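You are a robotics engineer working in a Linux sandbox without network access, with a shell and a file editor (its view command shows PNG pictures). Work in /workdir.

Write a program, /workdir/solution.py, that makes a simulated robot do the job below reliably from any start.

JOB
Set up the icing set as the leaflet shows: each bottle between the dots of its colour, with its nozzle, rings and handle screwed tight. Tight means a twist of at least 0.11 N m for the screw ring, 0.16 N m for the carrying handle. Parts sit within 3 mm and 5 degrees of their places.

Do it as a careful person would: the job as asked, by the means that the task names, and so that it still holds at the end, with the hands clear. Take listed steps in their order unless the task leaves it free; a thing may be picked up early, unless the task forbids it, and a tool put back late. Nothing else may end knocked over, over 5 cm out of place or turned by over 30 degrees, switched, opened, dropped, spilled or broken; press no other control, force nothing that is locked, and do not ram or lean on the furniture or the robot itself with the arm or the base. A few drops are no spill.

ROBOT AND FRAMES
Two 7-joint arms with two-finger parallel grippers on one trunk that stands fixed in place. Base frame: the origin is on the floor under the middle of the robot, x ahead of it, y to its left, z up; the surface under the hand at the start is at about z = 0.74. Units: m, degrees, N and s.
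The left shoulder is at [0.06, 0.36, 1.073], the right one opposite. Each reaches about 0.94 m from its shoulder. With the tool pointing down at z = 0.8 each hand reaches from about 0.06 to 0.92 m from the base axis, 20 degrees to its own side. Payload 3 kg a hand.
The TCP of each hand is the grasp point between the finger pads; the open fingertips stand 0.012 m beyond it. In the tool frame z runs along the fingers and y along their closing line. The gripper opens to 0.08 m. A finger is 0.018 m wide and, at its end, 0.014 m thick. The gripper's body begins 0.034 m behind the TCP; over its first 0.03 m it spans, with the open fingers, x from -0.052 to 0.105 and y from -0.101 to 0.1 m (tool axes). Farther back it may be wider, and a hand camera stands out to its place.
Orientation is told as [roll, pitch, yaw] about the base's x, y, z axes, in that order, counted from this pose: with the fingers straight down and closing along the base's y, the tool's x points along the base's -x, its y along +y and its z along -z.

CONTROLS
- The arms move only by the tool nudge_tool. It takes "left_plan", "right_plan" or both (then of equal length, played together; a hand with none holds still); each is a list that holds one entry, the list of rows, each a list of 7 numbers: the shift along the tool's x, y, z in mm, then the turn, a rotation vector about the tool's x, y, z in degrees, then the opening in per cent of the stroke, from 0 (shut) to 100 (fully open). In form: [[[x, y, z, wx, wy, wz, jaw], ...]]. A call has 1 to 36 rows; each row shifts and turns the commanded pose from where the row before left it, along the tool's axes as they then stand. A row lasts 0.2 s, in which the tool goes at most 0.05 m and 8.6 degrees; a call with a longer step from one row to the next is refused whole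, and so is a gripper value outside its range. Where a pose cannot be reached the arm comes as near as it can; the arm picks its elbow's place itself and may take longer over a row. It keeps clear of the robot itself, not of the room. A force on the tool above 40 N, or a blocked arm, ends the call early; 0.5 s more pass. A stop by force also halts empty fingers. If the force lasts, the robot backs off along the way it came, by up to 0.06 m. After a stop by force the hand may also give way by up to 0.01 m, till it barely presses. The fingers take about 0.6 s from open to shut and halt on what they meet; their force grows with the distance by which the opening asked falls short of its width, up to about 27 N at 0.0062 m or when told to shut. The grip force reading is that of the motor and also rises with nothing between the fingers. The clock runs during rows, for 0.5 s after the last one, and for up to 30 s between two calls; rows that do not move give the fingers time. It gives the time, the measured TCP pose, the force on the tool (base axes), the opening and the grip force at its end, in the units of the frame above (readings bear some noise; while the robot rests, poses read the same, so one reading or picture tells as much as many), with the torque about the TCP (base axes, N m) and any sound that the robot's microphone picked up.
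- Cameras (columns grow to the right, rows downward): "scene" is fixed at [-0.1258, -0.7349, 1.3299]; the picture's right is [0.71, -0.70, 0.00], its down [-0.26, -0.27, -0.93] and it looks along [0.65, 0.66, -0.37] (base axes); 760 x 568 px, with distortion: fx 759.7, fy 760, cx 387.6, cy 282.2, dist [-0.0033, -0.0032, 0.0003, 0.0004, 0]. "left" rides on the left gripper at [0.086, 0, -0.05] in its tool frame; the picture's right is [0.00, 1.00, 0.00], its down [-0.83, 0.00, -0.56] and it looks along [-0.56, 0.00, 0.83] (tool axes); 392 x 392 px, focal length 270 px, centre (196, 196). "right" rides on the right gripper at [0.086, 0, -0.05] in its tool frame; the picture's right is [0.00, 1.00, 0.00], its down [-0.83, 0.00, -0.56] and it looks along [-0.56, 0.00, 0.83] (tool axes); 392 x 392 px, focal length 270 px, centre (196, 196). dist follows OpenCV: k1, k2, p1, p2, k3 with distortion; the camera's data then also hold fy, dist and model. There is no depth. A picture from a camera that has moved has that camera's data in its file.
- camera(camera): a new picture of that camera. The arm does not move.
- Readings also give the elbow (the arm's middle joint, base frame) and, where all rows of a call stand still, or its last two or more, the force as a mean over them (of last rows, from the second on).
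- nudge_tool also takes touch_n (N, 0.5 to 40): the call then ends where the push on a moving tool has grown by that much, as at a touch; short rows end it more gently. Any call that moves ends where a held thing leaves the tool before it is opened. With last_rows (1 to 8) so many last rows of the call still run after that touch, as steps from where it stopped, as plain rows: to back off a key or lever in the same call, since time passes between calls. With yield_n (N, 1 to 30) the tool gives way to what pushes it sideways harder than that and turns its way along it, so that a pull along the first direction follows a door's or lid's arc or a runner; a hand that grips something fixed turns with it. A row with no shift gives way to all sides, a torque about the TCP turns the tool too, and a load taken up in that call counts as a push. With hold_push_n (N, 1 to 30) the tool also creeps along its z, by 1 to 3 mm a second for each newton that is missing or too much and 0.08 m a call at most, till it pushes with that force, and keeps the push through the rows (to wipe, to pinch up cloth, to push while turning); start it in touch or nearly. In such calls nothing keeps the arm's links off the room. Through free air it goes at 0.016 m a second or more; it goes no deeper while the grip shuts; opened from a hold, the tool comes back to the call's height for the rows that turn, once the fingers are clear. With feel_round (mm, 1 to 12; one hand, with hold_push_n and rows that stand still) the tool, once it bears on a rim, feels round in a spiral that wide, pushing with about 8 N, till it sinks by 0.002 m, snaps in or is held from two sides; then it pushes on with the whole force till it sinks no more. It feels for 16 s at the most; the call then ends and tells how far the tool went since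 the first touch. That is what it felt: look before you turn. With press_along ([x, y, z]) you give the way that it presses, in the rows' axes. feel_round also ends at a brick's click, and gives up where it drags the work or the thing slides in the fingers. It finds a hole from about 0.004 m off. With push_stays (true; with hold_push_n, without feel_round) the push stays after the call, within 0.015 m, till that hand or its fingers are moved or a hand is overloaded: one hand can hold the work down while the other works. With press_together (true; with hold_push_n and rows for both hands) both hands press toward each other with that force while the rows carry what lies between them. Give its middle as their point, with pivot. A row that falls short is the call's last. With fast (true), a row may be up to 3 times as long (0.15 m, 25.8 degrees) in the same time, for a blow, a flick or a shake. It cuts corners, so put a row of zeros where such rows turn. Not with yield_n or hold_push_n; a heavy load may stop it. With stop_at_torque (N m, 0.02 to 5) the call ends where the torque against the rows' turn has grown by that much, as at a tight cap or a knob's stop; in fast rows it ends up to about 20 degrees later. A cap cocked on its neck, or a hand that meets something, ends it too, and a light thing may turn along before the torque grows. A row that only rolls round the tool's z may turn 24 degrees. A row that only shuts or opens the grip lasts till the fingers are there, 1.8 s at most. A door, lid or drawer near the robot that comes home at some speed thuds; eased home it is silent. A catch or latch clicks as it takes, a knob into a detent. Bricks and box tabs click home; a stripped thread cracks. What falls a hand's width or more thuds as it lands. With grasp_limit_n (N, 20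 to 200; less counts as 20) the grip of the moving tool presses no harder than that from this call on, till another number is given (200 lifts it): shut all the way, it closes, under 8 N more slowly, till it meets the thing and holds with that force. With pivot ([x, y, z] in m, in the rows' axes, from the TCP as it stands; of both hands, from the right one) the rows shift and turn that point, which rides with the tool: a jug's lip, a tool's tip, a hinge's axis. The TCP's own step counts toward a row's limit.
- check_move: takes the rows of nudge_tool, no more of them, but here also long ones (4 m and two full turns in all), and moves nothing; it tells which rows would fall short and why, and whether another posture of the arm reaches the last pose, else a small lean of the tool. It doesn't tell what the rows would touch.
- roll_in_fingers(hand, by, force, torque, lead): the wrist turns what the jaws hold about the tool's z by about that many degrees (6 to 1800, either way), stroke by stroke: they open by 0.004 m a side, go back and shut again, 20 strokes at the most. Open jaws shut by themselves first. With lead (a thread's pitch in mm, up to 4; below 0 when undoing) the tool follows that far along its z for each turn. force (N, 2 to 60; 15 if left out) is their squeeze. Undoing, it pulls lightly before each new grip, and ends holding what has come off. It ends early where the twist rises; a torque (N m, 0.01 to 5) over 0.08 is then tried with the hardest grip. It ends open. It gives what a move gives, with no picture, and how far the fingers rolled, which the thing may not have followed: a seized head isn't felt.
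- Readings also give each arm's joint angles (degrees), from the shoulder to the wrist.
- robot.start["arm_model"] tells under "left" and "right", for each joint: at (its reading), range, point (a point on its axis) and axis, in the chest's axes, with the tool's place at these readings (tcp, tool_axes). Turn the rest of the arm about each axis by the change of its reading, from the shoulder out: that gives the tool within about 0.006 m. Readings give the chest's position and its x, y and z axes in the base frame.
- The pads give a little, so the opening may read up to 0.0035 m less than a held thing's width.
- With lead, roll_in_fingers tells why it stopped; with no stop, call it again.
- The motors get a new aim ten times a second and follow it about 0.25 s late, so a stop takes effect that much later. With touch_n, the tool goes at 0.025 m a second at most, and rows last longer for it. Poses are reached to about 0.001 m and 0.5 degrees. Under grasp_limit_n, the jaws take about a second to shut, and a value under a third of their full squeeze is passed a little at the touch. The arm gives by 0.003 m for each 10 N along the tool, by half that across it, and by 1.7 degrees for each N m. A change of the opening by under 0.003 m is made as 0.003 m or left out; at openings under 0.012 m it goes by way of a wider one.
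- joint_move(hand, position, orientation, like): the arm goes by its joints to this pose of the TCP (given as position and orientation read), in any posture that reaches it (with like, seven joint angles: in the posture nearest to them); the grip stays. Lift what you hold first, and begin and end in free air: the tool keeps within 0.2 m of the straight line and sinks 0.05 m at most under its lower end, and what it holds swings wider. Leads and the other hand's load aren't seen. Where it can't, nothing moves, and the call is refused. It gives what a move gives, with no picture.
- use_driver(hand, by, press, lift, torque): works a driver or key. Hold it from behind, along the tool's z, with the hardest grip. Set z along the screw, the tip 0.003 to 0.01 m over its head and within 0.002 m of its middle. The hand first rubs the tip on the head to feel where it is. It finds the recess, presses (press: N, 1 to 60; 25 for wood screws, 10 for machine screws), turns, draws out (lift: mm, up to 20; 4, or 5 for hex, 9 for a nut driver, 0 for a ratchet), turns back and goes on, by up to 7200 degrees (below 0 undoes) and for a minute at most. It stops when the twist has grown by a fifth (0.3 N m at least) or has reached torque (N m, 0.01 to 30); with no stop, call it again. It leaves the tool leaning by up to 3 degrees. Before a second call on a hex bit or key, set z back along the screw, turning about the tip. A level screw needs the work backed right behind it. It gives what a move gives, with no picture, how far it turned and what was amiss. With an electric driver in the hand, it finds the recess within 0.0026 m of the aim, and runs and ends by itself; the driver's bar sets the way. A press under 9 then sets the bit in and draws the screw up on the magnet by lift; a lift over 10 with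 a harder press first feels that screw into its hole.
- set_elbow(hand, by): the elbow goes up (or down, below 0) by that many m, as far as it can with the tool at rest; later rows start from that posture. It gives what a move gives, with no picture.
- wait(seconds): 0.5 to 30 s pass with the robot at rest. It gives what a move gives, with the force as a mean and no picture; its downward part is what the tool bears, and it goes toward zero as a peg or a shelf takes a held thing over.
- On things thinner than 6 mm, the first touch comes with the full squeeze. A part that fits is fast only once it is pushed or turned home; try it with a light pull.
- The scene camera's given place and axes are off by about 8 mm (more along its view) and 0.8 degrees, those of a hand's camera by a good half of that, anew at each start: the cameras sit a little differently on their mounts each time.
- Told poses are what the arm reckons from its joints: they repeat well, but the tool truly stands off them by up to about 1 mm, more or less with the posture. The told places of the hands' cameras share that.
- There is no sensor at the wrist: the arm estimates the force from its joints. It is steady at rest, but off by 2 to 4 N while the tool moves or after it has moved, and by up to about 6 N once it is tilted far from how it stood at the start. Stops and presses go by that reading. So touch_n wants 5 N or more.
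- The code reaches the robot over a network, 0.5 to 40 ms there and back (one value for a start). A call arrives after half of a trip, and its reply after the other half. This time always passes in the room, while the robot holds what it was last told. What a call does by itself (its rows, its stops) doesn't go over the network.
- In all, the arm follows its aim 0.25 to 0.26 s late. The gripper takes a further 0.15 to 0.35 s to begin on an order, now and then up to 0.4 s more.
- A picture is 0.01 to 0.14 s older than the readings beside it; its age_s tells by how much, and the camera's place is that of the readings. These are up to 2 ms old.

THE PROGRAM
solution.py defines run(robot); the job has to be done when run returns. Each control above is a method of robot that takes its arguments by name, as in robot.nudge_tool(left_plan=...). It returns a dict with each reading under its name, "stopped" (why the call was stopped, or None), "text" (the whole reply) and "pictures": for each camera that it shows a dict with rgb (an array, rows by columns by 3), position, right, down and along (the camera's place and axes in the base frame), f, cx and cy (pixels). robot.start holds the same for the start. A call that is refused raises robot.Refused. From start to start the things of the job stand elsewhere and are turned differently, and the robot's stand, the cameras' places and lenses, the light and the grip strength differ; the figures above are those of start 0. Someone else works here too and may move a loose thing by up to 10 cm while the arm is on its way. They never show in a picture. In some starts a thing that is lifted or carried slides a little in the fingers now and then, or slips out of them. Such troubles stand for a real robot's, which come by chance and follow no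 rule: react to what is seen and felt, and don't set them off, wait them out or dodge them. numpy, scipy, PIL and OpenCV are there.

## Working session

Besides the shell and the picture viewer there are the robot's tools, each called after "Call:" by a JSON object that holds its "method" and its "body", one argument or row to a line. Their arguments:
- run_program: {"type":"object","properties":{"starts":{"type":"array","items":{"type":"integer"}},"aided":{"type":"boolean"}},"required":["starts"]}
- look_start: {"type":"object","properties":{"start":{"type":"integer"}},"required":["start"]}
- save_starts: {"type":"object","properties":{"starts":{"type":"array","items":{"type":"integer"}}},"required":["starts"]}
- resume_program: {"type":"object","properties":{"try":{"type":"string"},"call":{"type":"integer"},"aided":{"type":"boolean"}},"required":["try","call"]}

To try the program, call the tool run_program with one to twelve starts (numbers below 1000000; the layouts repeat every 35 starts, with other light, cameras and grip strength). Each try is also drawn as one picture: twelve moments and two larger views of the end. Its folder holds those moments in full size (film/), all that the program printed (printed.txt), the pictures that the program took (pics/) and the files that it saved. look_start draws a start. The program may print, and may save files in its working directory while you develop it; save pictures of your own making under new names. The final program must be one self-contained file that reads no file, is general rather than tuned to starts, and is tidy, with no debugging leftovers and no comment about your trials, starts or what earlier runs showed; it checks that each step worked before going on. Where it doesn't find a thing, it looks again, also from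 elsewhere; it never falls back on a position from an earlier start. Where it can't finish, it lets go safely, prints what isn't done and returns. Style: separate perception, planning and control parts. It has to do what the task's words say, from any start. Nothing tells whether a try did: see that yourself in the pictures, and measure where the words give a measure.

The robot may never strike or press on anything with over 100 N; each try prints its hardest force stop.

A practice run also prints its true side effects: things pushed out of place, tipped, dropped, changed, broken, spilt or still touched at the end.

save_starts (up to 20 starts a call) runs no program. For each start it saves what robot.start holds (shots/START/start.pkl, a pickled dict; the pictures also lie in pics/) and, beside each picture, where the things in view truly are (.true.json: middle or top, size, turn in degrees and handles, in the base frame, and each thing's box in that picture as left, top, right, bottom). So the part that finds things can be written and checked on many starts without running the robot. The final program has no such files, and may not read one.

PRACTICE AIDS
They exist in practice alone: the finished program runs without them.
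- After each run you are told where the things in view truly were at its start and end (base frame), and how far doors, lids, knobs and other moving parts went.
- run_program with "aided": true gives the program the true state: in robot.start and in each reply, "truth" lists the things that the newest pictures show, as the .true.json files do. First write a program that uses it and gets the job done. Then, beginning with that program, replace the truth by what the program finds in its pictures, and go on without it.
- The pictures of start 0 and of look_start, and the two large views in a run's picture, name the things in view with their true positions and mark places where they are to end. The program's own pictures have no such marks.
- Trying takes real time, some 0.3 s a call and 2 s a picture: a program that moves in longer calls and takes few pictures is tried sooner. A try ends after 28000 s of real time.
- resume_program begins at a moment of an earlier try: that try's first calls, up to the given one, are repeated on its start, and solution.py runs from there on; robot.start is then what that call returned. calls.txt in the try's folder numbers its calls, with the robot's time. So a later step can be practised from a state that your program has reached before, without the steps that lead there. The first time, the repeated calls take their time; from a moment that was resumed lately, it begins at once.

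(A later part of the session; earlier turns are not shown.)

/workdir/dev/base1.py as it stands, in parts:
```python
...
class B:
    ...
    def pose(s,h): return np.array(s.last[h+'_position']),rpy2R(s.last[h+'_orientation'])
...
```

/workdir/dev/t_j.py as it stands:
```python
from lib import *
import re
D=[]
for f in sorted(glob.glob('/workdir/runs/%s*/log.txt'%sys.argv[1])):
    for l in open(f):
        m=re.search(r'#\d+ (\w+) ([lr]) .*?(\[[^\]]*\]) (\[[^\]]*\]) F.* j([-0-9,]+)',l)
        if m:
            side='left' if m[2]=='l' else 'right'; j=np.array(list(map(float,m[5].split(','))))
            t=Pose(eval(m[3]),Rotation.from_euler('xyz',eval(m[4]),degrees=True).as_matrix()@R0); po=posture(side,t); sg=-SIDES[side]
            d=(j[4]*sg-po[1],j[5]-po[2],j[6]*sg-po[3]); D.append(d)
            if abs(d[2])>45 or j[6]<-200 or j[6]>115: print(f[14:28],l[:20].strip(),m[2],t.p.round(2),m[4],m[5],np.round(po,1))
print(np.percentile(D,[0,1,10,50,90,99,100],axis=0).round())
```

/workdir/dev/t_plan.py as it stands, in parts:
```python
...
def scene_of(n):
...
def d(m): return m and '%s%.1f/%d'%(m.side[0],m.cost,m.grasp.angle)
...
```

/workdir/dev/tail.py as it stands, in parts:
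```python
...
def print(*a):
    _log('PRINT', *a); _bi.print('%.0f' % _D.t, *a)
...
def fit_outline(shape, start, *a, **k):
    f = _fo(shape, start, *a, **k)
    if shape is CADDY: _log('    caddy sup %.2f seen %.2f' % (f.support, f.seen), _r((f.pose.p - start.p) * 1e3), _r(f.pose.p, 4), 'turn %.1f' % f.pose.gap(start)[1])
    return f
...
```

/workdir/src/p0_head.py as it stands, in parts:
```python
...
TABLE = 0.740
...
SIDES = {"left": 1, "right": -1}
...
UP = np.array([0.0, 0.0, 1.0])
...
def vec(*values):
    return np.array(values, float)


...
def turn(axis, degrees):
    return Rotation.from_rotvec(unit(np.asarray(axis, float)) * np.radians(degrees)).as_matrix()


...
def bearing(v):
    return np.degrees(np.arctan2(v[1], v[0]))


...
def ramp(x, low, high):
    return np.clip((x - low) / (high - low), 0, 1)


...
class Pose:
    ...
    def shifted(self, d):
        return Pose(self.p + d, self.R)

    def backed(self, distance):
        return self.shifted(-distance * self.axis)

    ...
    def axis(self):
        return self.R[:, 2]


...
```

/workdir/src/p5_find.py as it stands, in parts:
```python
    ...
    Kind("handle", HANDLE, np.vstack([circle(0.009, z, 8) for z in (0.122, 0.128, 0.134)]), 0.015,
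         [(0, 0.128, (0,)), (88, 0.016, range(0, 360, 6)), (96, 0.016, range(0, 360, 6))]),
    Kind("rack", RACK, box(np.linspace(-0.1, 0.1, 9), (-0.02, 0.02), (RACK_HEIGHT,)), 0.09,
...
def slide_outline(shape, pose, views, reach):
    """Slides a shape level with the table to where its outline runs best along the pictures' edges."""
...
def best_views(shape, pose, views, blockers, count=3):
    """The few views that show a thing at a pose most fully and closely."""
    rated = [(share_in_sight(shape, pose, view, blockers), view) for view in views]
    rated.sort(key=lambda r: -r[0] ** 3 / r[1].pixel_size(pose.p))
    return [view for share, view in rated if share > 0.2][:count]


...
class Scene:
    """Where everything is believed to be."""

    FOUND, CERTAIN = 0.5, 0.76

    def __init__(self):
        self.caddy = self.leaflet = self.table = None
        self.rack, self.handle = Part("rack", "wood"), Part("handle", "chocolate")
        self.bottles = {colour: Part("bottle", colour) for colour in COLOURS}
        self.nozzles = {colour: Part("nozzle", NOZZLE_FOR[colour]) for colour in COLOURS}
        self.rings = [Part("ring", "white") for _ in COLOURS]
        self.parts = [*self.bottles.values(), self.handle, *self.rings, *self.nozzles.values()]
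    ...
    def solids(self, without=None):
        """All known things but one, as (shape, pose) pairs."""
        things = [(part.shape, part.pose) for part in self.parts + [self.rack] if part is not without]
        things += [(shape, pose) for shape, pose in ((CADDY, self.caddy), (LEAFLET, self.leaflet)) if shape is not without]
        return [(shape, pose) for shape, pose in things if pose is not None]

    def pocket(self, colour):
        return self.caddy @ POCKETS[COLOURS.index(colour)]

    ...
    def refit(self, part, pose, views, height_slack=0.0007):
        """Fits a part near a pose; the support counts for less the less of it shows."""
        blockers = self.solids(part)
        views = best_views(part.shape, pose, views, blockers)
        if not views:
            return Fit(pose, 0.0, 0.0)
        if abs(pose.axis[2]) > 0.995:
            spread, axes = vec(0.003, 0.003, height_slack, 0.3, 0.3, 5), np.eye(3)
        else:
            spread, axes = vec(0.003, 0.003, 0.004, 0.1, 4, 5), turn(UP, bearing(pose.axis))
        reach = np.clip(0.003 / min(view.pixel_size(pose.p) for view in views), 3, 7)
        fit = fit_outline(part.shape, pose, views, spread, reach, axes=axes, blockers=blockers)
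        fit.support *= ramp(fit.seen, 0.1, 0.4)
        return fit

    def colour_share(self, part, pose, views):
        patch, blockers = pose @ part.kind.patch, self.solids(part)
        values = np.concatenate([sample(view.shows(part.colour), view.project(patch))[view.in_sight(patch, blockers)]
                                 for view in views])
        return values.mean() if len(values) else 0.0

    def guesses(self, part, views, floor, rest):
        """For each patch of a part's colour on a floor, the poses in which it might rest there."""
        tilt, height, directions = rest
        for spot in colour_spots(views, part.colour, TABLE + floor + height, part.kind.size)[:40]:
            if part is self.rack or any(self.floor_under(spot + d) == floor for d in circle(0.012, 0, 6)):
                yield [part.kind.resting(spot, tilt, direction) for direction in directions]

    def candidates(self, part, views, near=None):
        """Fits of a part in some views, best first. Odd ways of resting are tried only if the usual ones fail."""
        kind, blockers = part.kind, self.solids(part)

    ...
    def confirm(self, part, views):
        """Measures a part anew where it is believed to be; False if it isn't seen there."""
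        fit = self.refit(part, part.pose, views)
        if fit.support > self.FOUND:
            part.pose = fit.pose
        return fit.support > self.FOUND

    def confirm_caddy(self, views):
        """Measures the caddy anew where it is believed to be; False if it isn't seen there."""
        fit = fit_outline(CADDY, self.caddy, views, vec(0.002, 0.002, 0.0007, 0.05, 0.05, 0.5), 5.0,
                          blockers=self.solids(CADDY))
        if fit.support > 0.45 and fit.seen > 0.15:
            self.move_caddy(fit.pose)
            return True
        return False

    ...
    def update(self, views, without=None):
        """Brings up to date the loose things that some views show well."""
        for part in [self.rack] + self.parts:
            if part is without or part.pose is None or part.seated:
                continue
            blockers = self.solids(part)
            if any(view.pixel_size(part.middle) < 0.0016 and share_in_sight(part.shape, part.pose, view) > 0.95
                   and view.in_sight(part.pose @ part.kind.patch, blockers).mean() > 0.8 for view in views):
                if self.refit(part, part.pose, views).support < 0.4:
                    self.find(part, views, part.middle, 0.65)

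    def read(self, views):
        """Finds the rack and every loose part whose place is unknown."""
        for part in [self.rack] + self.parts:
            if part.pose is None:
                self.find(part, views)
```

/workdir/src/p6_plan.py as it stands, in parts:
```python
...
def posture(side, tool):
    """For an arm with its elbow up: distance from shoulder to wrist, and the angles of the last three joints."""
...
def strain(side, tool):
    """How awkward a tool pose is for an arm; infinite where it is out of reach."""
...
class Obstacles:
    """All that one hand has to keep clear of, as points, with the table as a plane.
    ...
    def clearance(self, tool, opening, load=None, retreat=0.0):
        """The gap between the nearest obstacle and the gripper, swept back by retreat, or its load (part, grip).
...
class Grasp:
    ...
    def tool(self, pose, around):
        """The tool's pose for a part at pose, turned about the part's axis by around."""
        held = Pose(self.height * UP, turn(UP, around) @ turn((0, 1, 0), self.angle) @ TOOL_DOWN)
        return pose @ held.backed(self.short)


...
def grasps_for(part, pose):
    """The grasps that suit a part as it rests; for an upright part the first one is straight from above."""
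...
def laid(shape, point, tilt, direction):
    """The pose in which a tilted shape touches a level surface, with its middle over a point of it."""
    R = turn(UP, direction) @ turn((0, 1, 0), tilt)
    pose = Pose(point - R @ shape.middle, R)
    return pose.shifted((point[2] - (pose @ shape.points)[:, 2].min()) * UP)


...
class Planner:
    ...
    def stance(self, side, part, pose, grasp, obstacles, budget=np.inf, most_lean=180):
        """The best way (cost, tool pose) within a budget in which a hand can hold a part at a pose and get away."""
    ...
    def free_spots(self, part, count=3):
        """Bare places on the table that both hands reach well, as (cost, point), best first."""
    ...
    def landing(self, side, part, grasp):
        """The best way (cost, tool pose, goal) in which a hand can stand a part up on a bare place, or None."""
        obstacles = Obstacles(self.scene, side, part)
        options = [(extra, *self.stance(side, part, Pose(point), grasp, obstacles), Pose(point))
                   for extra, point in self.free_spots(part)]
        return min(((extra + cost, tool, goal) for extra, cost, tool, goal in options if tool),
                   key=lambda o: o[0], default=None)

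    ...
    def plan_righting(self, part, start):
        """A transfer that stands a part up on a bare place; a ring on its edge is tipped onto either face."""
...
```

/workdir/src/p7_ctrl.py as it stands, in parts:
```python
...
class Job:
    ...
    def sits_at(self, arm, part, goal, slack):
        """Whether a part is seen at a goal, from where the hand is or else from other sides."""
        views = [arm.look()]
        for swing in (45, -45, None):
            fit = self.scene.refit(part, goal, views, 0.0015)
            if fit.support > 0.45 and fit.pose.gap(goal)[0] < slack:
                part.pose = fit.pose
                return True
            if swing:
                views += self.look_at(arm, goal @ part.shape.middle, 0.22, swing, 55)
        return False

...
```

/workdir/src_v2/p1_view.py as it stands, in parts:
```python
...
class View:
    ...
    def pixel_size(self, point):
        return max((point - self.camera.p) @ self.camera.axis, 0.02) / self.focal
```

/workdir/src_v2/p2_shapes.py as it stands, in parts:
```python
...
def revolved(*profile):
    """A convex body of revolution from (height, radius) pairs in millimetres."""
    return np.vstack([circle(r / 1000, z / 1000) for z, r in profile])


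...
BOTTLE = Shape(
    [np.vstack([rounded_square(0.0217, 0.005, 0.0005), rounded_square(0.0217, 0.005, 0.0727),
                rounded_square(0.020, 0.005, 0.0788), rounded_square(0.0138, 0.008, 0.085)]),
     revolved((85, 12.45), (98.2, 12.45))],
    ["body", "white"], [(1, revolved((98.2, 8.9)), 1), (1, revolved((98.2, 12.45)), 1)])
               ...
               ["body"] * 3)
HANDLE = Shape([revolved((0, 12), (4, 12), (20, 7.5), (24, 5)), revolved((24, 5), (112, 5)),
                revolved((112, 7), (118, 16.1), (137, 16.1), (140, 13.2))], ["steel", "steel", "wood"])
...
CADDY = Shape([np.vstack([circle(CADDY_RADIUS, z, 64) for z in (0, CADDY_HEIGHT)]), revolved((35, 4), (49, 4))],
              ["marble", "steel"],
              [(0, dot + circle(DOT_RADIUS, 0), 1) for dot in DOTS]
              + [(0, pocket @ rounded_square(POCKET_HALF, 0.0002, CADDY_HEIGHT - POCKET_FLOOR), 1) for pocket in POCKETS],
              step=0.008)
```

View /workdir/view/a.png

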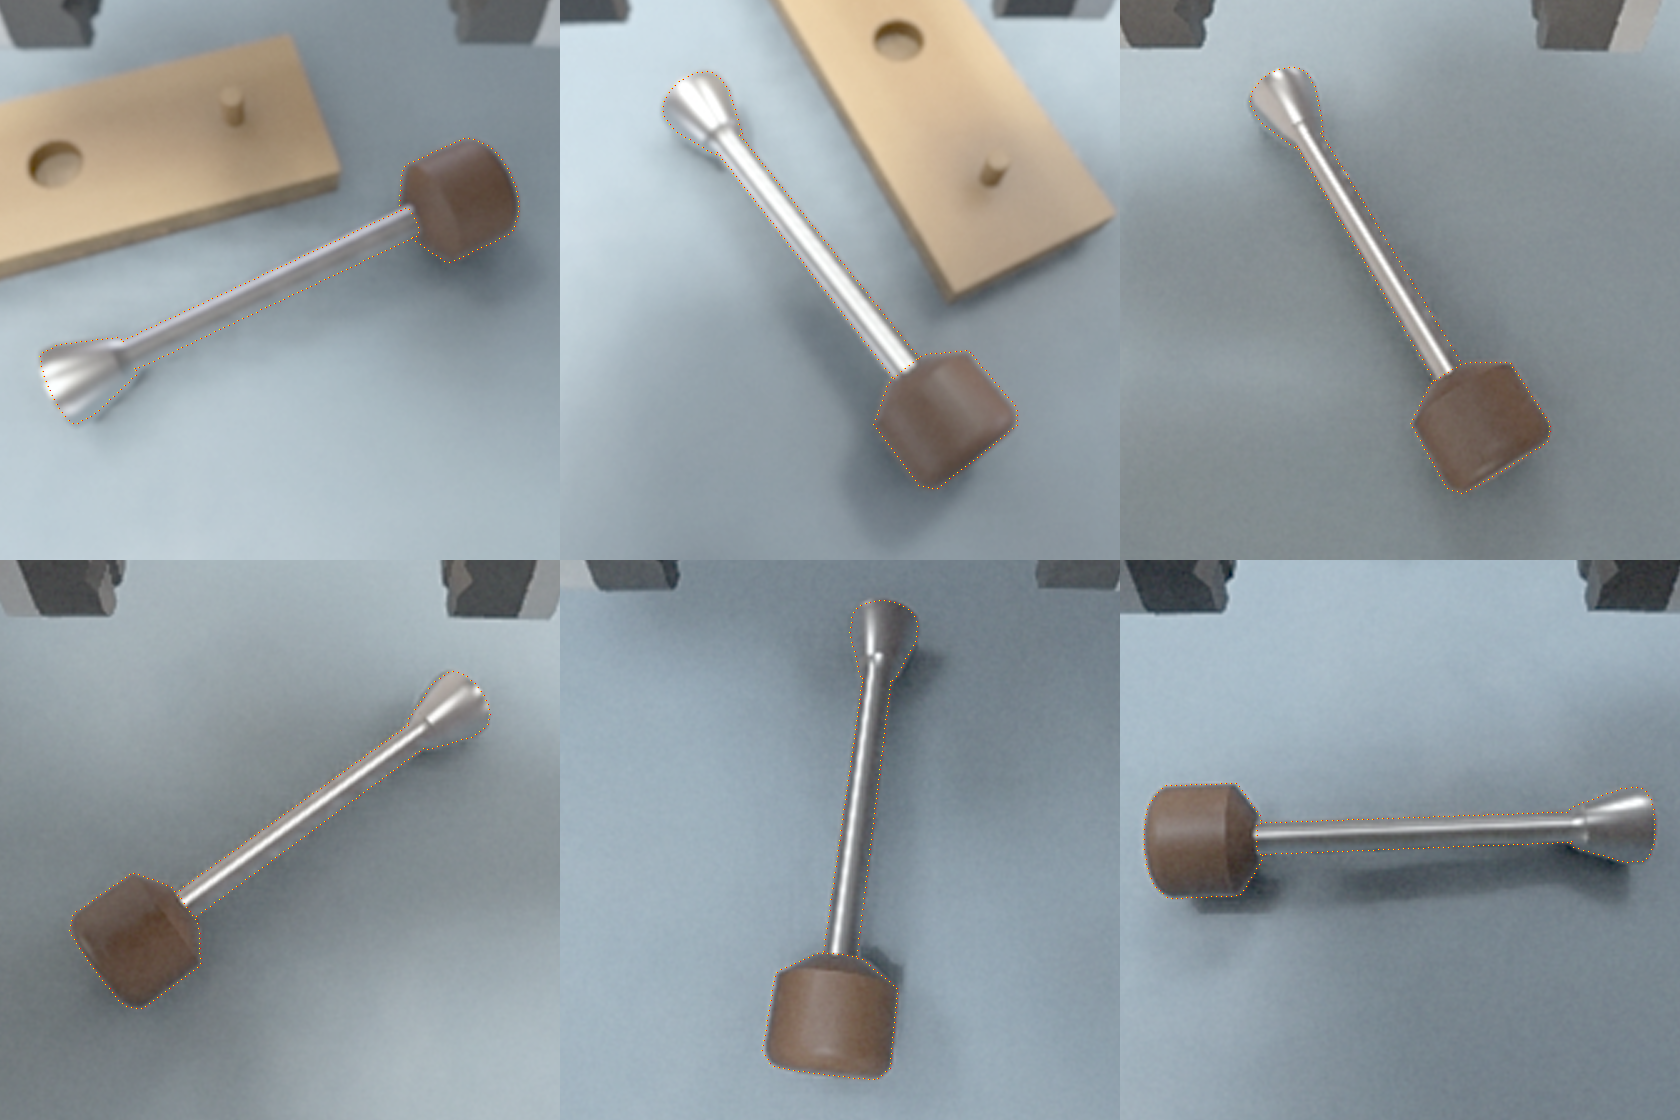

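```bash
cd /workdir; cp -r src src_v3; python - <<'E'
import re
def sub(f,a,b,n=1):
    s=open(f).read(); assert s.count(a)>=1,(f,a); assert n==0 or s.count(a)==n,(f,a,s.count(a)); open(f,'w').write(s.replace(a,b))
sub('src/p2_shapes.py','''revolved((0, 12), (4, 12), (20, 7.5), (24, 5)), revolved((24, 5), (112, 5)),''','''revolved((0, 11), (4, 11), (20, 6), (21, 4.5)), revolved((21, 4.5), (112, 4.5)),''')
sub('src/p5_find.py','''         [(0, 0.128, (0,)), (88, 0.016, range(0, 360, 6)), (96, 0.016, range(0, 360, 6))]),''',
'''         [(0, 0.128, (0,))] + [(tilt, 0.016, range(0, 360, 6)) for tilt in (87.5, 94, 81)]),''')
sub('src/p5_find.py','''        if abs(pose.axis[2]) > 0.995:
            spread, axes = vec(0.003, 0.003, height_slack, 0.3, 0.3, 5), np.eye(3)
        else:
            spread, axes = vec(0.003, 0.003, 0.004, 0.1, 4, 5), turn(UP, bearing(pose.axis))
        reach = np.clip(0.003 / min(view.pixel_size(pose.p) for view in views), 3, 7)
        fit = fit_outline(part.shape, pose, views, spread, reach, axes=axes, blockers=blockers)
        fit.support *= ramp(fit.seen, 0.1, 0.4)
        return fit
''','''        reach = np.clip(0.003 / min(view.pixel_size(pose.p) for view in views), 3, 7)
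        fit_from = partial(fit_outline, part.shape, views=views, reach=reach, blockers=blockers)
        if abs(pose.axis[2]) > 0.995:
            fit = fit_from(pose, spread=vec(0.003, 0.003, height_slack, 0.3, 0.3, 5))
        else:
            axes = turn(UP, bearing(pose.axis))
            fit = fit_from(pose, spread=vec(0.003, 0.003, 0.004, 0.1, 4, 5), axes=axes)
            lowest = min(fit.pose @ part.shape.points, key=lambda point: point[2])
            if lowest[2] < TABLE - 0.001:
                rise = (TABLE - lowest[2]) * UP
                fit = fit_from(fit.pose.shifted(rise), spread=vec(0.003, 0.003, 0.0004, 0.1, 1, 5), axes=axes,
                               pivot=lowest + rise)
        fit.support *= ramp(fit.seen, 0.1, 0.35)
        return fit

    def measure(self, part, pose, views, height_slack=0.0007):
        """Fits a part that may stand a few millimetres off a pose."""
        seeing = best_views(part.shape, pose, views, self.solids(part))
        starts = [pose, slide_outline(part.shape, pose, seeing, 0.005)[1]] if seeing else [pose]
        return max((self.refit(part, start, views, height_slack) for start in starts), key=lambda fit: fit.support)
''')
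sub('src/p5_find.py','''        fit = self.refit(part, part.pose, views)
        if fit.support > self.FOUND:
            part.pose = fit.pose
        return fit.support > self.FOUND
''','''        fit = self.measure(part, part.pose, views)
        if fit.support > self.SEEN:
            part.pose = fit.pose
        return fit.support > self.SEEN
''')
sub('src/p5_find.py','''    FOUND, CERTAIN = 0.5, 0.76''','''    SEEN, FOUND, CERTAIN = 0.45, 0.5, 0.76''')
sub('src/p5_find.py','''        fit = fit_outline(CADDY, self.caddy, views, vec(0.002, 0.002, 0.0007, 0.05, 0.05, 0.5), 5.0,
                          blockers=self.solids(CADDY))
        if fit.support > 0.45 and fit.seen > 0.15:''','''        fit = max((fit_outline(CADDY, start, views, vec(0.002, 0.002, 0.0007, 0.05, 0.05, 0.5), 5.0,
                               blockers=self.solids(CADDY))
                   for start in (self.caddy, slide_outline(CADDY, self.caddy, views, 0.005)[1])),
                  key=lambda fit: fit.support)
        if fit.support > self.SEEN and fit.seen > 0.15:''')
sub('src/p5_find.py','''if self.refit(part, part.pose, views).support < 0.4:''','''if self.measure(part, part.pose, views).support < self.SEEN:''')
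sub('src/p7_ctrl.py','''            fit = self.scene.refit(part, goal, views, 0.0015)
            if fit.support > 0.45 and''','''            fit = self.scene.measure(part, goal, views, 0.0015)
            if fit.support > Scene.SEEN and''')
E
./L 14 6 100 170 220 | grep -v "plan choc" | head -50
```

```text
 100.4 #49 nudge r 12 {touch_n: 6} [0.5826,0.1514,0.8206] [0.0,8.0,130.0] F [-0.6,-0.5,-1.1] op 0.0437 STOP stopped in row 12 (right hand): TOUCH 
 100.4 INSERTED green bottle [-0.3,0.3,0.7]
 101.3 #50 nudge r 1 [0.5826,0.1514,0.8206] [0.0,8.0,130.0] F [-0.7,0.0,-0.9] op 0.0566 
 102.6 #51 nudge r 4 [0.5731,0.1619,0.9193] [0.0,8.0,130.0] F [-0.1,-0.7,-1.1] op 0.0566 
 102.6 TRUE green icing bottle [0.585,0.149,0.799] yaw -139.0 tilt 0 was [0.585,0.148,0.863]
 102.6 refit green bottle [17] sup 0.84 seen 0.89 moved [0.1,0.0,-0.2] at [0.5844,0.1495,0.7993] tilt 0.2 err [-0.6,0.5,0.3] tilt 0 yaw -0.6
 102.6 == seat_bottle chocolate
 102.6 -- take chocolate bottle
 107.1 #53 nudge r 19 [0.3422,-0.47,1.0814] [0.0,-0.0,0.0] F [0.3,-1.7,-1.1] op 0.0566 
 110.6 #54 nudge l 11 [0.6279,0.3552,0.9106] [-0.0,8.0,-22.0] F [-0.6,0.5,-2.6] op 0.0566 
 110.6 refit chocolate bottle [18] sup 0.80 seen 1.00 moved [0.5,-0.1,-1.3] at [0.6166,0.3604,0.789] tilt 0.2 err [-0.4,0.4,-0.0] tilt 0 yaw -0.0
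 112.6 #56 nudge l 3 [0.6209,0.3571,0.8498] [-0.0,8.0,-23.0] F [0.5,0.6,-1.2] op 0.0566 
 115.9 #57 nudge l 14 {touch_n: 12} [0.6162,0.3599,0.8112] [-0.0,8.0,-23.0] F [0.8,0.6,-0.1] op 0.0566 
 117.7 #58 nudge l 1 [0.6162,0.3599,0.8113] [-0.0,8.0,-23.0] F [1.3,0.8,-0.6] op 0.0437 
 118.8 #59 nudge l 3 [0.6155,0.3599,0.8404] [-0.0,8.0,-23.0] F [0.5,-0.1,-4.6] op 0.0437 
 118.8 -- insert
 120.5 #60 nudge l 25 [0.6157,0.3594,0.9389] [0.0,8.0,-23.0] F [-1.4,-0.4,1.2] op 0.0325 STOP stopped in row 6 (left hand): the held thing left the tool; the commanded pose is now the measured one 
 120.5 PRINT Setback: stopped in row 6 (left hand): the held thing left the tool; the commanded pose is now the measured one.
 120.5 -- put_aside
 120.5 == set_down
 124.0 #61 nudge l 14 [0.3999,0.1206,0.8412] [-0.0,8.0,-90.0] F [1.0,1.5,-1.3] op 0.0 
 124.0 TRUE chocolate icing bottle [0.527,0.373,0.762] yaw 3.0 tilt 90 was [0.617,0.36,0.789]
 124.0 PRINT Setback: the chocolate bottle left the fingers.
 125.3 #63 nudge l 1 [0.3998,0.1206,0.8411] [-0.0,8.0,-90.0] F [0.7,1.7,-1.3] op 0.0566 
 126.7 #64 nudge l 4 [0.4005,0.1057,0.9406] [-0.0,8.0,-90.0] F [1.2,0.1,-0.9] op 0.0566 
 126.7 == search chocolate bottle
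 129.8 #65 nudge l 13 [0.3877,0.1231,0.9748] [0.0,19.0,-10.0] F [0.0,0.6,-1.5] op 0.0796 
 132.4 #67 nudge l 10 [0.3962,0.1323,0.9741] [-0.0,19.0,-70.0] F [-0.2,0.3,-0.6] op 0.0796 
 132.4 refit ring [20,21] sup 0.93 seen 0.84 moved [0.1,-1.4,-0.0] at [0.4813,-0.1192,0.7464] tilt 0.0 err [0.3,-1.2,-0.6] tilt 0
 132.4 refit ring [20,21] sup 0.94 seen 1.00 moved [-0.5,-1.1,-0.1] at [0.4703,-0.0141,0.7466] tilt 0.1 err [-0.7,-0.1,-0.4] tilt 0
 132.4 find chocolate bottle [20,21] 1.0s | 0.22 at [0.582,0.0771,0.7936] tilt 96.5 err [55.0,-295.9,31.6] tilt 90 yaw 30.5 | 0.14 at [0.5542,0.0781,0.8242] tilt 0.0 err [27.2,-294.9,62.2] tilt 90 yaw 18.2
 135.9 #69 nudge l 11 [0.4231,0.1438,1.0511] [0.0,19.0,-135.0] F [0.7,-0.7,-1.1] op 0.0796 
 141.5 #71 nudge l 25 [0.3729,0.1014,1.052] [0.0,19.0,35.0] F [0.8,2.9,-1.7] op 0.0796 
 141.5 refit ring [20,21,22,23] sup 0.93 seen 0.95 moved [-0.4,-0.4,0.5] at [0.4808,-0.1182,0.7469] tilt 0.0 err [-0.2,-0.2,-0.1] tilt 0
 141.5 refit ring [20,21,22,23] sup 0.92 seen 1.00 moved [-0.6,-0.8,0.2] at [0.4702,-0.0138,0.7469] tilt 0.1 err [-0.8,0.2,-0.1] tilt 0
 141.5 find chocolate bottle [20,21,22,23] 1.4s
 145.7 #73 nudge l 12 [0.5765,0.4404,1.0915] [0.0,20.0,0.0] F [-0.1,-0.4,0.4] op 0.0796 
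 147.7 #75 nudge l 7 [0.5774,0.2395,1.0903] [0.0,20.0,0.0] F [0.1,1.8,-0.5] op 0.0796 
 150.5 #77 nudge l 7 [0.5774,0.0414,1.0912] [0.0,20.0,0.0] F [0.5,0.1,0.1] op 0.0796 
 154.1 #79 nudge l 14 [0.3404,0.4697,1.0796] [0.0,0.0,-0.0] F [2.2,1.0,-1.4] op 0.0796 
 156.6 #80 nudge r 9 [0.5787,-0.2795,1.0898] [-0.0,20.0,0.0] F [1.6,-1.8,1.0] op 0.0796 
 158.3 #82 nudge r 6 [0.5773,-0.1,1.0896] [-0.0,20.0,0.0] F [1.5,-2.8,1.8] op 0.0796 
 158.3 refit handle [24,25,26,27,28] sup 0.78 seen 0.55 moved [-0.3,0.2,0.1] at [0.6828,-0.2323,0.8239] tilt 0.5 err [-0.2,0.7,-0.1] tilt 0
 158.3 refit ring [24,25,26,27,28] sup 0.92 seen 1.00 moved [0.3,-0.1,0.3] at [0.4815,-0.1179,0.7468] tilt 0.0 err [0.5,0.1,-0.2] tilt 0
 158.3 refit ring [24,25,26,27,28] sup 0.92 seen 1.00 moved [-0.3,-0.4,0.3] at [0.4704,-0.0133,0.7469] tilt 0.1 err [-0.6,0.7,-0.1] tilt 0
 158.3 refit ring [24,25,26,27,28] sup 0.87 seen 0.83 moved [0.2,0.0,0.3] at [0.5058,-0.2375,0.7471] tilt 0.1 err [-0.2,0.5,0.1] tilt 0
 158.3 find chocolate bottle [24,25,26,27,28] 2.0s | 0.55 at [0.5418,0.375,0.7619] tilt 86.9 err [14.8,2.0,-0.1] tilt 90 yaw -0.7 | 0.24 at [0.6037,0.0638,0.7893] tilt 91.7 err [76.7,-309.2,27.3] tilt 90 yaw -22.9
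 158.3 == seat_bottle chocolate
 158.3 -- relay chocolate bottle
 158.3 -- take chocolate bottle
```

```bash
cd /workdir/dev; cat > t_lb.py <<'E'
from t_plan import *
S=scene_of(6); Pl=Planner(S)
for c in ('pink','green'): S.bottles[c].pose=S.pocket(c); S.bottles[c].seated=True
part=S.bottles['chocolate']
print(Pl.free_spots(part))
for pt in (vec(.527,.373,TABLE),vec(.42,.1,TABLE),vec(.7,.4,TABLE)):
  for dr in range(0,360,45):
    part.pose=laid(BOTTLE,pt,90,dr); m=Pl.plan_righting(part,part.pose)
    out=[]
    for side in SIDES:
        ob=Obstacles(S,side,part)
        for g in grasps_for(part,part.pose):
            c,t=Pl.stance(side,part,part.pose,g,ob,12,45); 
            l=Pl.landing(side,part,g) if t else None
            if t: out.append('%s%d:%.1f/%s'%(side[0],g.angle,c,l and round(l[0],1)))
    print(pt[:2],dr,d(m),*out)
E
python t_lb.py
```

```text
[(np.float64(0.4619928999301563), array([0.4 , 0.12, 0.74])), (np.float64(0.5909314681077658), array([0.4 , 0.2 , 0.74])), (np.float64(0.7299315036357857), array([0.44, 0.26, 0.74]))]
[0.527 0.373] 0 l2.9/80 l-55:1.0/None l68:1.8/1.4 l-68:0.7/None l-80:0.6/None l80:1.4/1.6
[0.527 0.373] 45 l2.4/80 l-55:1.0/None l68:1.3/1.4 l-68:0.8/None l-80:0.8/None l80:0.9/1.6
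[0.527 0.373] 90 l2.8/80 l-55:1.1/None l68:1.4/1.4 l-68:1.1/None l-80:1.3/None l80:1.3/1.6
[0.527 0.373] 135 l4.2/68 l-55:2.2/None l68:2.8/1.4 l-68:2.5/None
[0.527 0.373] 180 None
[0.527 0.373] 225 None l-55:2.2/None l-68:2.5/None
[0.527 0.373] 270 None l-55:0.9/None l-68:1.0/None l-80:1.2/None
[0.527 0.373] 315 None l-55:0.9/None l-68:0.7/None l-80:0.7/None
[0.42 0.1 ] 0 None l-55:3.5/None l-68:0.8/None l-80:0.9/None r-55:3.5/None r-68:0.8/None r-80:0.5/None r-90:0.6/None r90:0.6/None
[0.42 0.1 ] 45 l5.8/80 l-68:2.8/None l-80:1.3/None l80:4.3/1.6 r-68:2.5/None r-80:0.4/None r80:3.9/2.1 r-90:0.5/None r90:1.0/None
[0.42 0.1 ] 90 l4.0/68 l-55:1.9/None l68:2.6/1.4 l-68:2.3/None r-55:0.9/None r-68:0.7/None r-80:0.3/None r-90:0.4/None
[0.42 0.1 ] 135 None r-55:0.9/None r-68:0.7/None r-80:0.5/None r-90:0.5/None r90:1.4/None
[0.42 0.1 ] 180 r3.7/80 r-55:1.7/None r-68:1.6/None r-80:1.2/None r80:1.6/2.1 r-90:0.7/None r90:0.7/None
[0.42 0.1 ] 225 None l-55:1.1/None l-68:1.2/None r-90:1.2/None r90:0.6/None
[0.42 0.1 ] 270 None l-55:0.9/None l-68:0.7/None l-80:0.9/None r-55:2.5/None r90:0.5/None
[0.42 0.1 ] 315 r4.9/80 l-68:2.5/None l-80:0.7/None l80:3.6/1.6 r-68:2.6/None r-80:1.1/None r80:2.8/2.1 r-90:1.4/None r90:0.5/None
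[0.7 0.4] 0 None l-68:1.9/None l-80:0.4/None l-90:0.1/None
[0.7 0.4] 45 None
[0.7 0.4] 90 None
[0.7 0.4] 135 l2.5/80 l-55:1.9/None l68:1.8/1.4 l-68:1.9/None l80:0.9/1.6 l90:0.6/None
[0.7 0.4] 180 l2.9/80 l-80:2.2/None l80:1.4/1.6 l-90:3.2/None l90:0.3/None
[0.7 0.4] 225 l2.7/80 l-55:2.0/None l68:2.9/1.4 l-68:1.6/None l-80:1.3/None l80:1.2/1.6 l90:0.4/None
[0.7 0.4] 270 None
[0.7 0.4] 315 None
```

```bash
cd /workdir/dev; cat > t_lb2.py <<'E'
from t_plan import *
S=scene_of(6); Pl=Planner(S)
for c in ('pink','green'): S.bottles[c].pose=S.pocket(c); S.bottles[c].seated=True
part=S.bottles['chocolate']
part.pose=laid(BOTTLE,vec(.527,.373,TABLE),90,180); ob=Obstacles(S,'left',part)
for g in grasps_for(part,part.pose):
    for a in (0,90,180,270):
        t=g.tool(part.pose,a)
        if t.axis[2]<-.7: print(g.angle,a,t.p.round(3),np.round(posture('left',t),2),strain('left',t),np.round(posture('left',t.backed(.1)),2),ob.clearance(t,g.opening,retreat=.1))
E
python t_lb2.py; python t_j.py 15 | head -60
```

```text
-55 0 [0.512 0.373 0.762] [   0.42 -177.29   17.34   -1.44] inf [   0.35 -177.29   10.58   -1.96] 0.016725194815571446
55 180 [0.512 0.373 0.762] [   0.42 -177.29   17.34  178.56] inf [   0.35 -177.29   10.58  178.04] -0.014821509183736144
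68 180 [0.512 0.373 0.762] [  0.34 175.36  22.85 179.82] inf [   0.26 -177.79   12.81  179.06] 0.010141345559768315
-68 0 [0.512 0.373 0.762] [  0.34 175.36  22.85  -0.18] inf [   0.26 -177.79   12.81   -0.94] 0.021069614454392486
-80 0 [0.512 0.373 0.762] [   0.35 -175.67    4.21   -2.52] inf [  0.31  -1.67   9.77 183.25] 0.023683524316749253
80 180 [0.512 0.373 0.762] [   0.35 -175.67    4.21  177.48] inf [ 0.31 -1.67  9.77  3.25] 0.023683524316749253
-90 0 [0.512 0.373 0.762] [  0.38   0.    11.87 181.65] inf [  0.36   0.    26.26 181.65] 0.02570000000000006
90 180 [0.512 0.373 0.762] [ 0.38  0.   11.87  1.65] inf [ 0.36  0.   26.26  1.65] 0.02570000000000006Traceback (most recent call last):
  File "/workdir/dev/t_j.py", line 12, in <module>
    print(np.percentile(D,[0,1,10,50,90,99,100],axis=0).round())
          ~~~~~~~~~~~~~^^^^^^^^^^^^^^^^^^^^^^^^^^^^^^^^
    return _quantile_unchecked(
        a, q, axis, out, overwrite_input, method, keepdims, weights)
    return _ureduce(a,
                    func=_quantile_ureduce_func,
    ...<5 lines>...
                    overwrite_input=overwrite_input,
                    method=method)
    r = func(a, **kwargs)
    result = _quantile(arr,
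                       quantiles=q,
    ...<2 lines>...
                       out=out,
                       weights=wgt)
    slices_having_nans = np.isnan(arr[-1, ...])
                                  ~~~^^^^^^^^^
IndexError: index -1 is out of bounds for axis 0 with size 0
```

```bash
cd /workdir; grep -h "roll_" runs/01[34]_start*/log.txt | sed -E 's/.*roll_ (.).* j([-0-9,]*) .*/\1 \2/' | awk -F, '{print $7}' | sort -n | tr '\n' ' '; echo; grep -h -B3 "fell short" runs/014_start*/log.txt | cut -c1-170
```

```text
-209 -208 -205 -204 -203 -202 -201 -200 -200 -199 -199 -199 -198 -197 -194 -193 -191 -157 -153 -152 -150 -83 -82 -78 -73 -72 -72 -71 -70 -70 -69 -69 -69 -68 -67 -67 -67 -67 -66 -65 -64 -64 -64 -63 -62 -62 -62 -61 -61 -60 -60 -59 -59 -59 -59 -59 -59 -58 -58 -57 -57 -56 -55 -55 -54 -53 -52 -52 -52 -51 -50 -48 -44 -44 -44 -42 -41 -41 -41 -41 -40 -40 -40 -40 -39 -39 -38 -37 -37 -36 -36 -36 -35 -33 -33 -32 -32 -31 -30 -30 -26 -26 -25 -24 -24 -22 -22 -21 -18 -16 -15 -14 -12 -6 -3 -2 2 2 3 73 119 
 200.0 -- take silver nozzle
 205.6   #93 nudge r 20  [0.339, -0.4701, 1.0801] [0.0, -0.0, 0.0] F [2.2, 0.8, -1.8] op 0.0343 j-17,-48,-4,158,-3,69,-19  
 209.9   #94 nudge l 19  [0.7275, -0.0295, 0.8668] [0.0, 0.0, -80.0] F [0.3, 1.5, -1.0] op 0.0503 j20,57,17,62,-16,63,-43  
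 209.9 PRINT Setback: the left arm fell short.
--
  89.8     INSERTED pink bottle [-0.6, -0.3, 0.9]
  91.7   #37 nudge l 1  [0.7195, 0.0558, 0.821] [-0.0, 1.0, -91.0] F [-0.3, 0.3, -0.9] op 0.0568 j10,52,19,80,-20,52,-56  
  93.0   #38 nudge l 4  [0.7193, 0.0523, 0.9164] [-0.0, 0.0, -91.0] F [-1.1, -0.8, -2.3] op 0.0568 j9,44,22,80,-17,61,-57  
  93.0 PRINT Setback: the left arm fell short.
--
 249.8     INSERTED silver nozzle [1.9, 1.9, 1.2]
 251.3   #118 nudge r 1  [0.6746, 0.1431, 0.8657] [-0.0, -14.0, 71.0] F [1.2, 0.4, -1.6] op 0.0342 j26,54,17,71,-9,44,-30  
 252.7   #119 nudge r 4  [0.6662, 0.1198, 0.958] [-0.0, -14.0, 71.0] F [0.3, -0.4, -2.2] op 0.0342 j23,43,19,78,-7,49,-31  
 252.7 PRINT Setback: the right arm fell short.
--
 252.7     plan silver nozzle 0.2s ('left', 'cost 0.03', {'height': 0.0235, 'angle': 0, 'width': 0.0164, 'opening': 0.034, 'short': 0.0}, [0.675, 0.143, 0.864], [0.56, 0.
 252.7 -- take silver nozzle
 257.2   #120 nudge r 19  [0.3382, -0.4677, 1.0838] [-0.0, 0.0, -0.0] F [-0.2, 1.2, -1.6] op 0.0342 j-16,-48,-4,158,-4,70,-17  
 257.2 PRINT Setback: the right arm fell short.
--
 197.8   #107 nudge r 4  [0.4398, 0.0209, 0.8639] [0.0, -12.0, -180.0] F [-0.7, -0.1, -1.0] op 0.034 j-8,32,52,122,-23,48,-122  
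 197.8 == search_caddy
 203.5   #108 nudge r 26  [0.3359, -0.4694, 1.0802] [-0.0, -0.0, -0.0] F [-0.1, -0.9, 0.2] op 0.034 j-56,-55,29,158,24,75,-44  
 203.5 PRINT Setback: the right arm fell short.
--
 179.8   #92 nudge r 4  [0.4084, 0.2279, 0.8623] [-0.0, -8.0, 130.0] F [-0.5, 1.7, -1.9] op 0.0342 j19,49,46,97,-34,48,-54  
 179.8 == search_caddy
 184.4   #93 nudge r 20  [0.3359, -0.4685, 1.0828] [0.0, 0.0, -0.0] F [0.4, -0.1, -0.8] op 0.0342 j-46,-52,21,158,18,73,-38  
 184.4 PRINT Setback: the right arm fell short.
```

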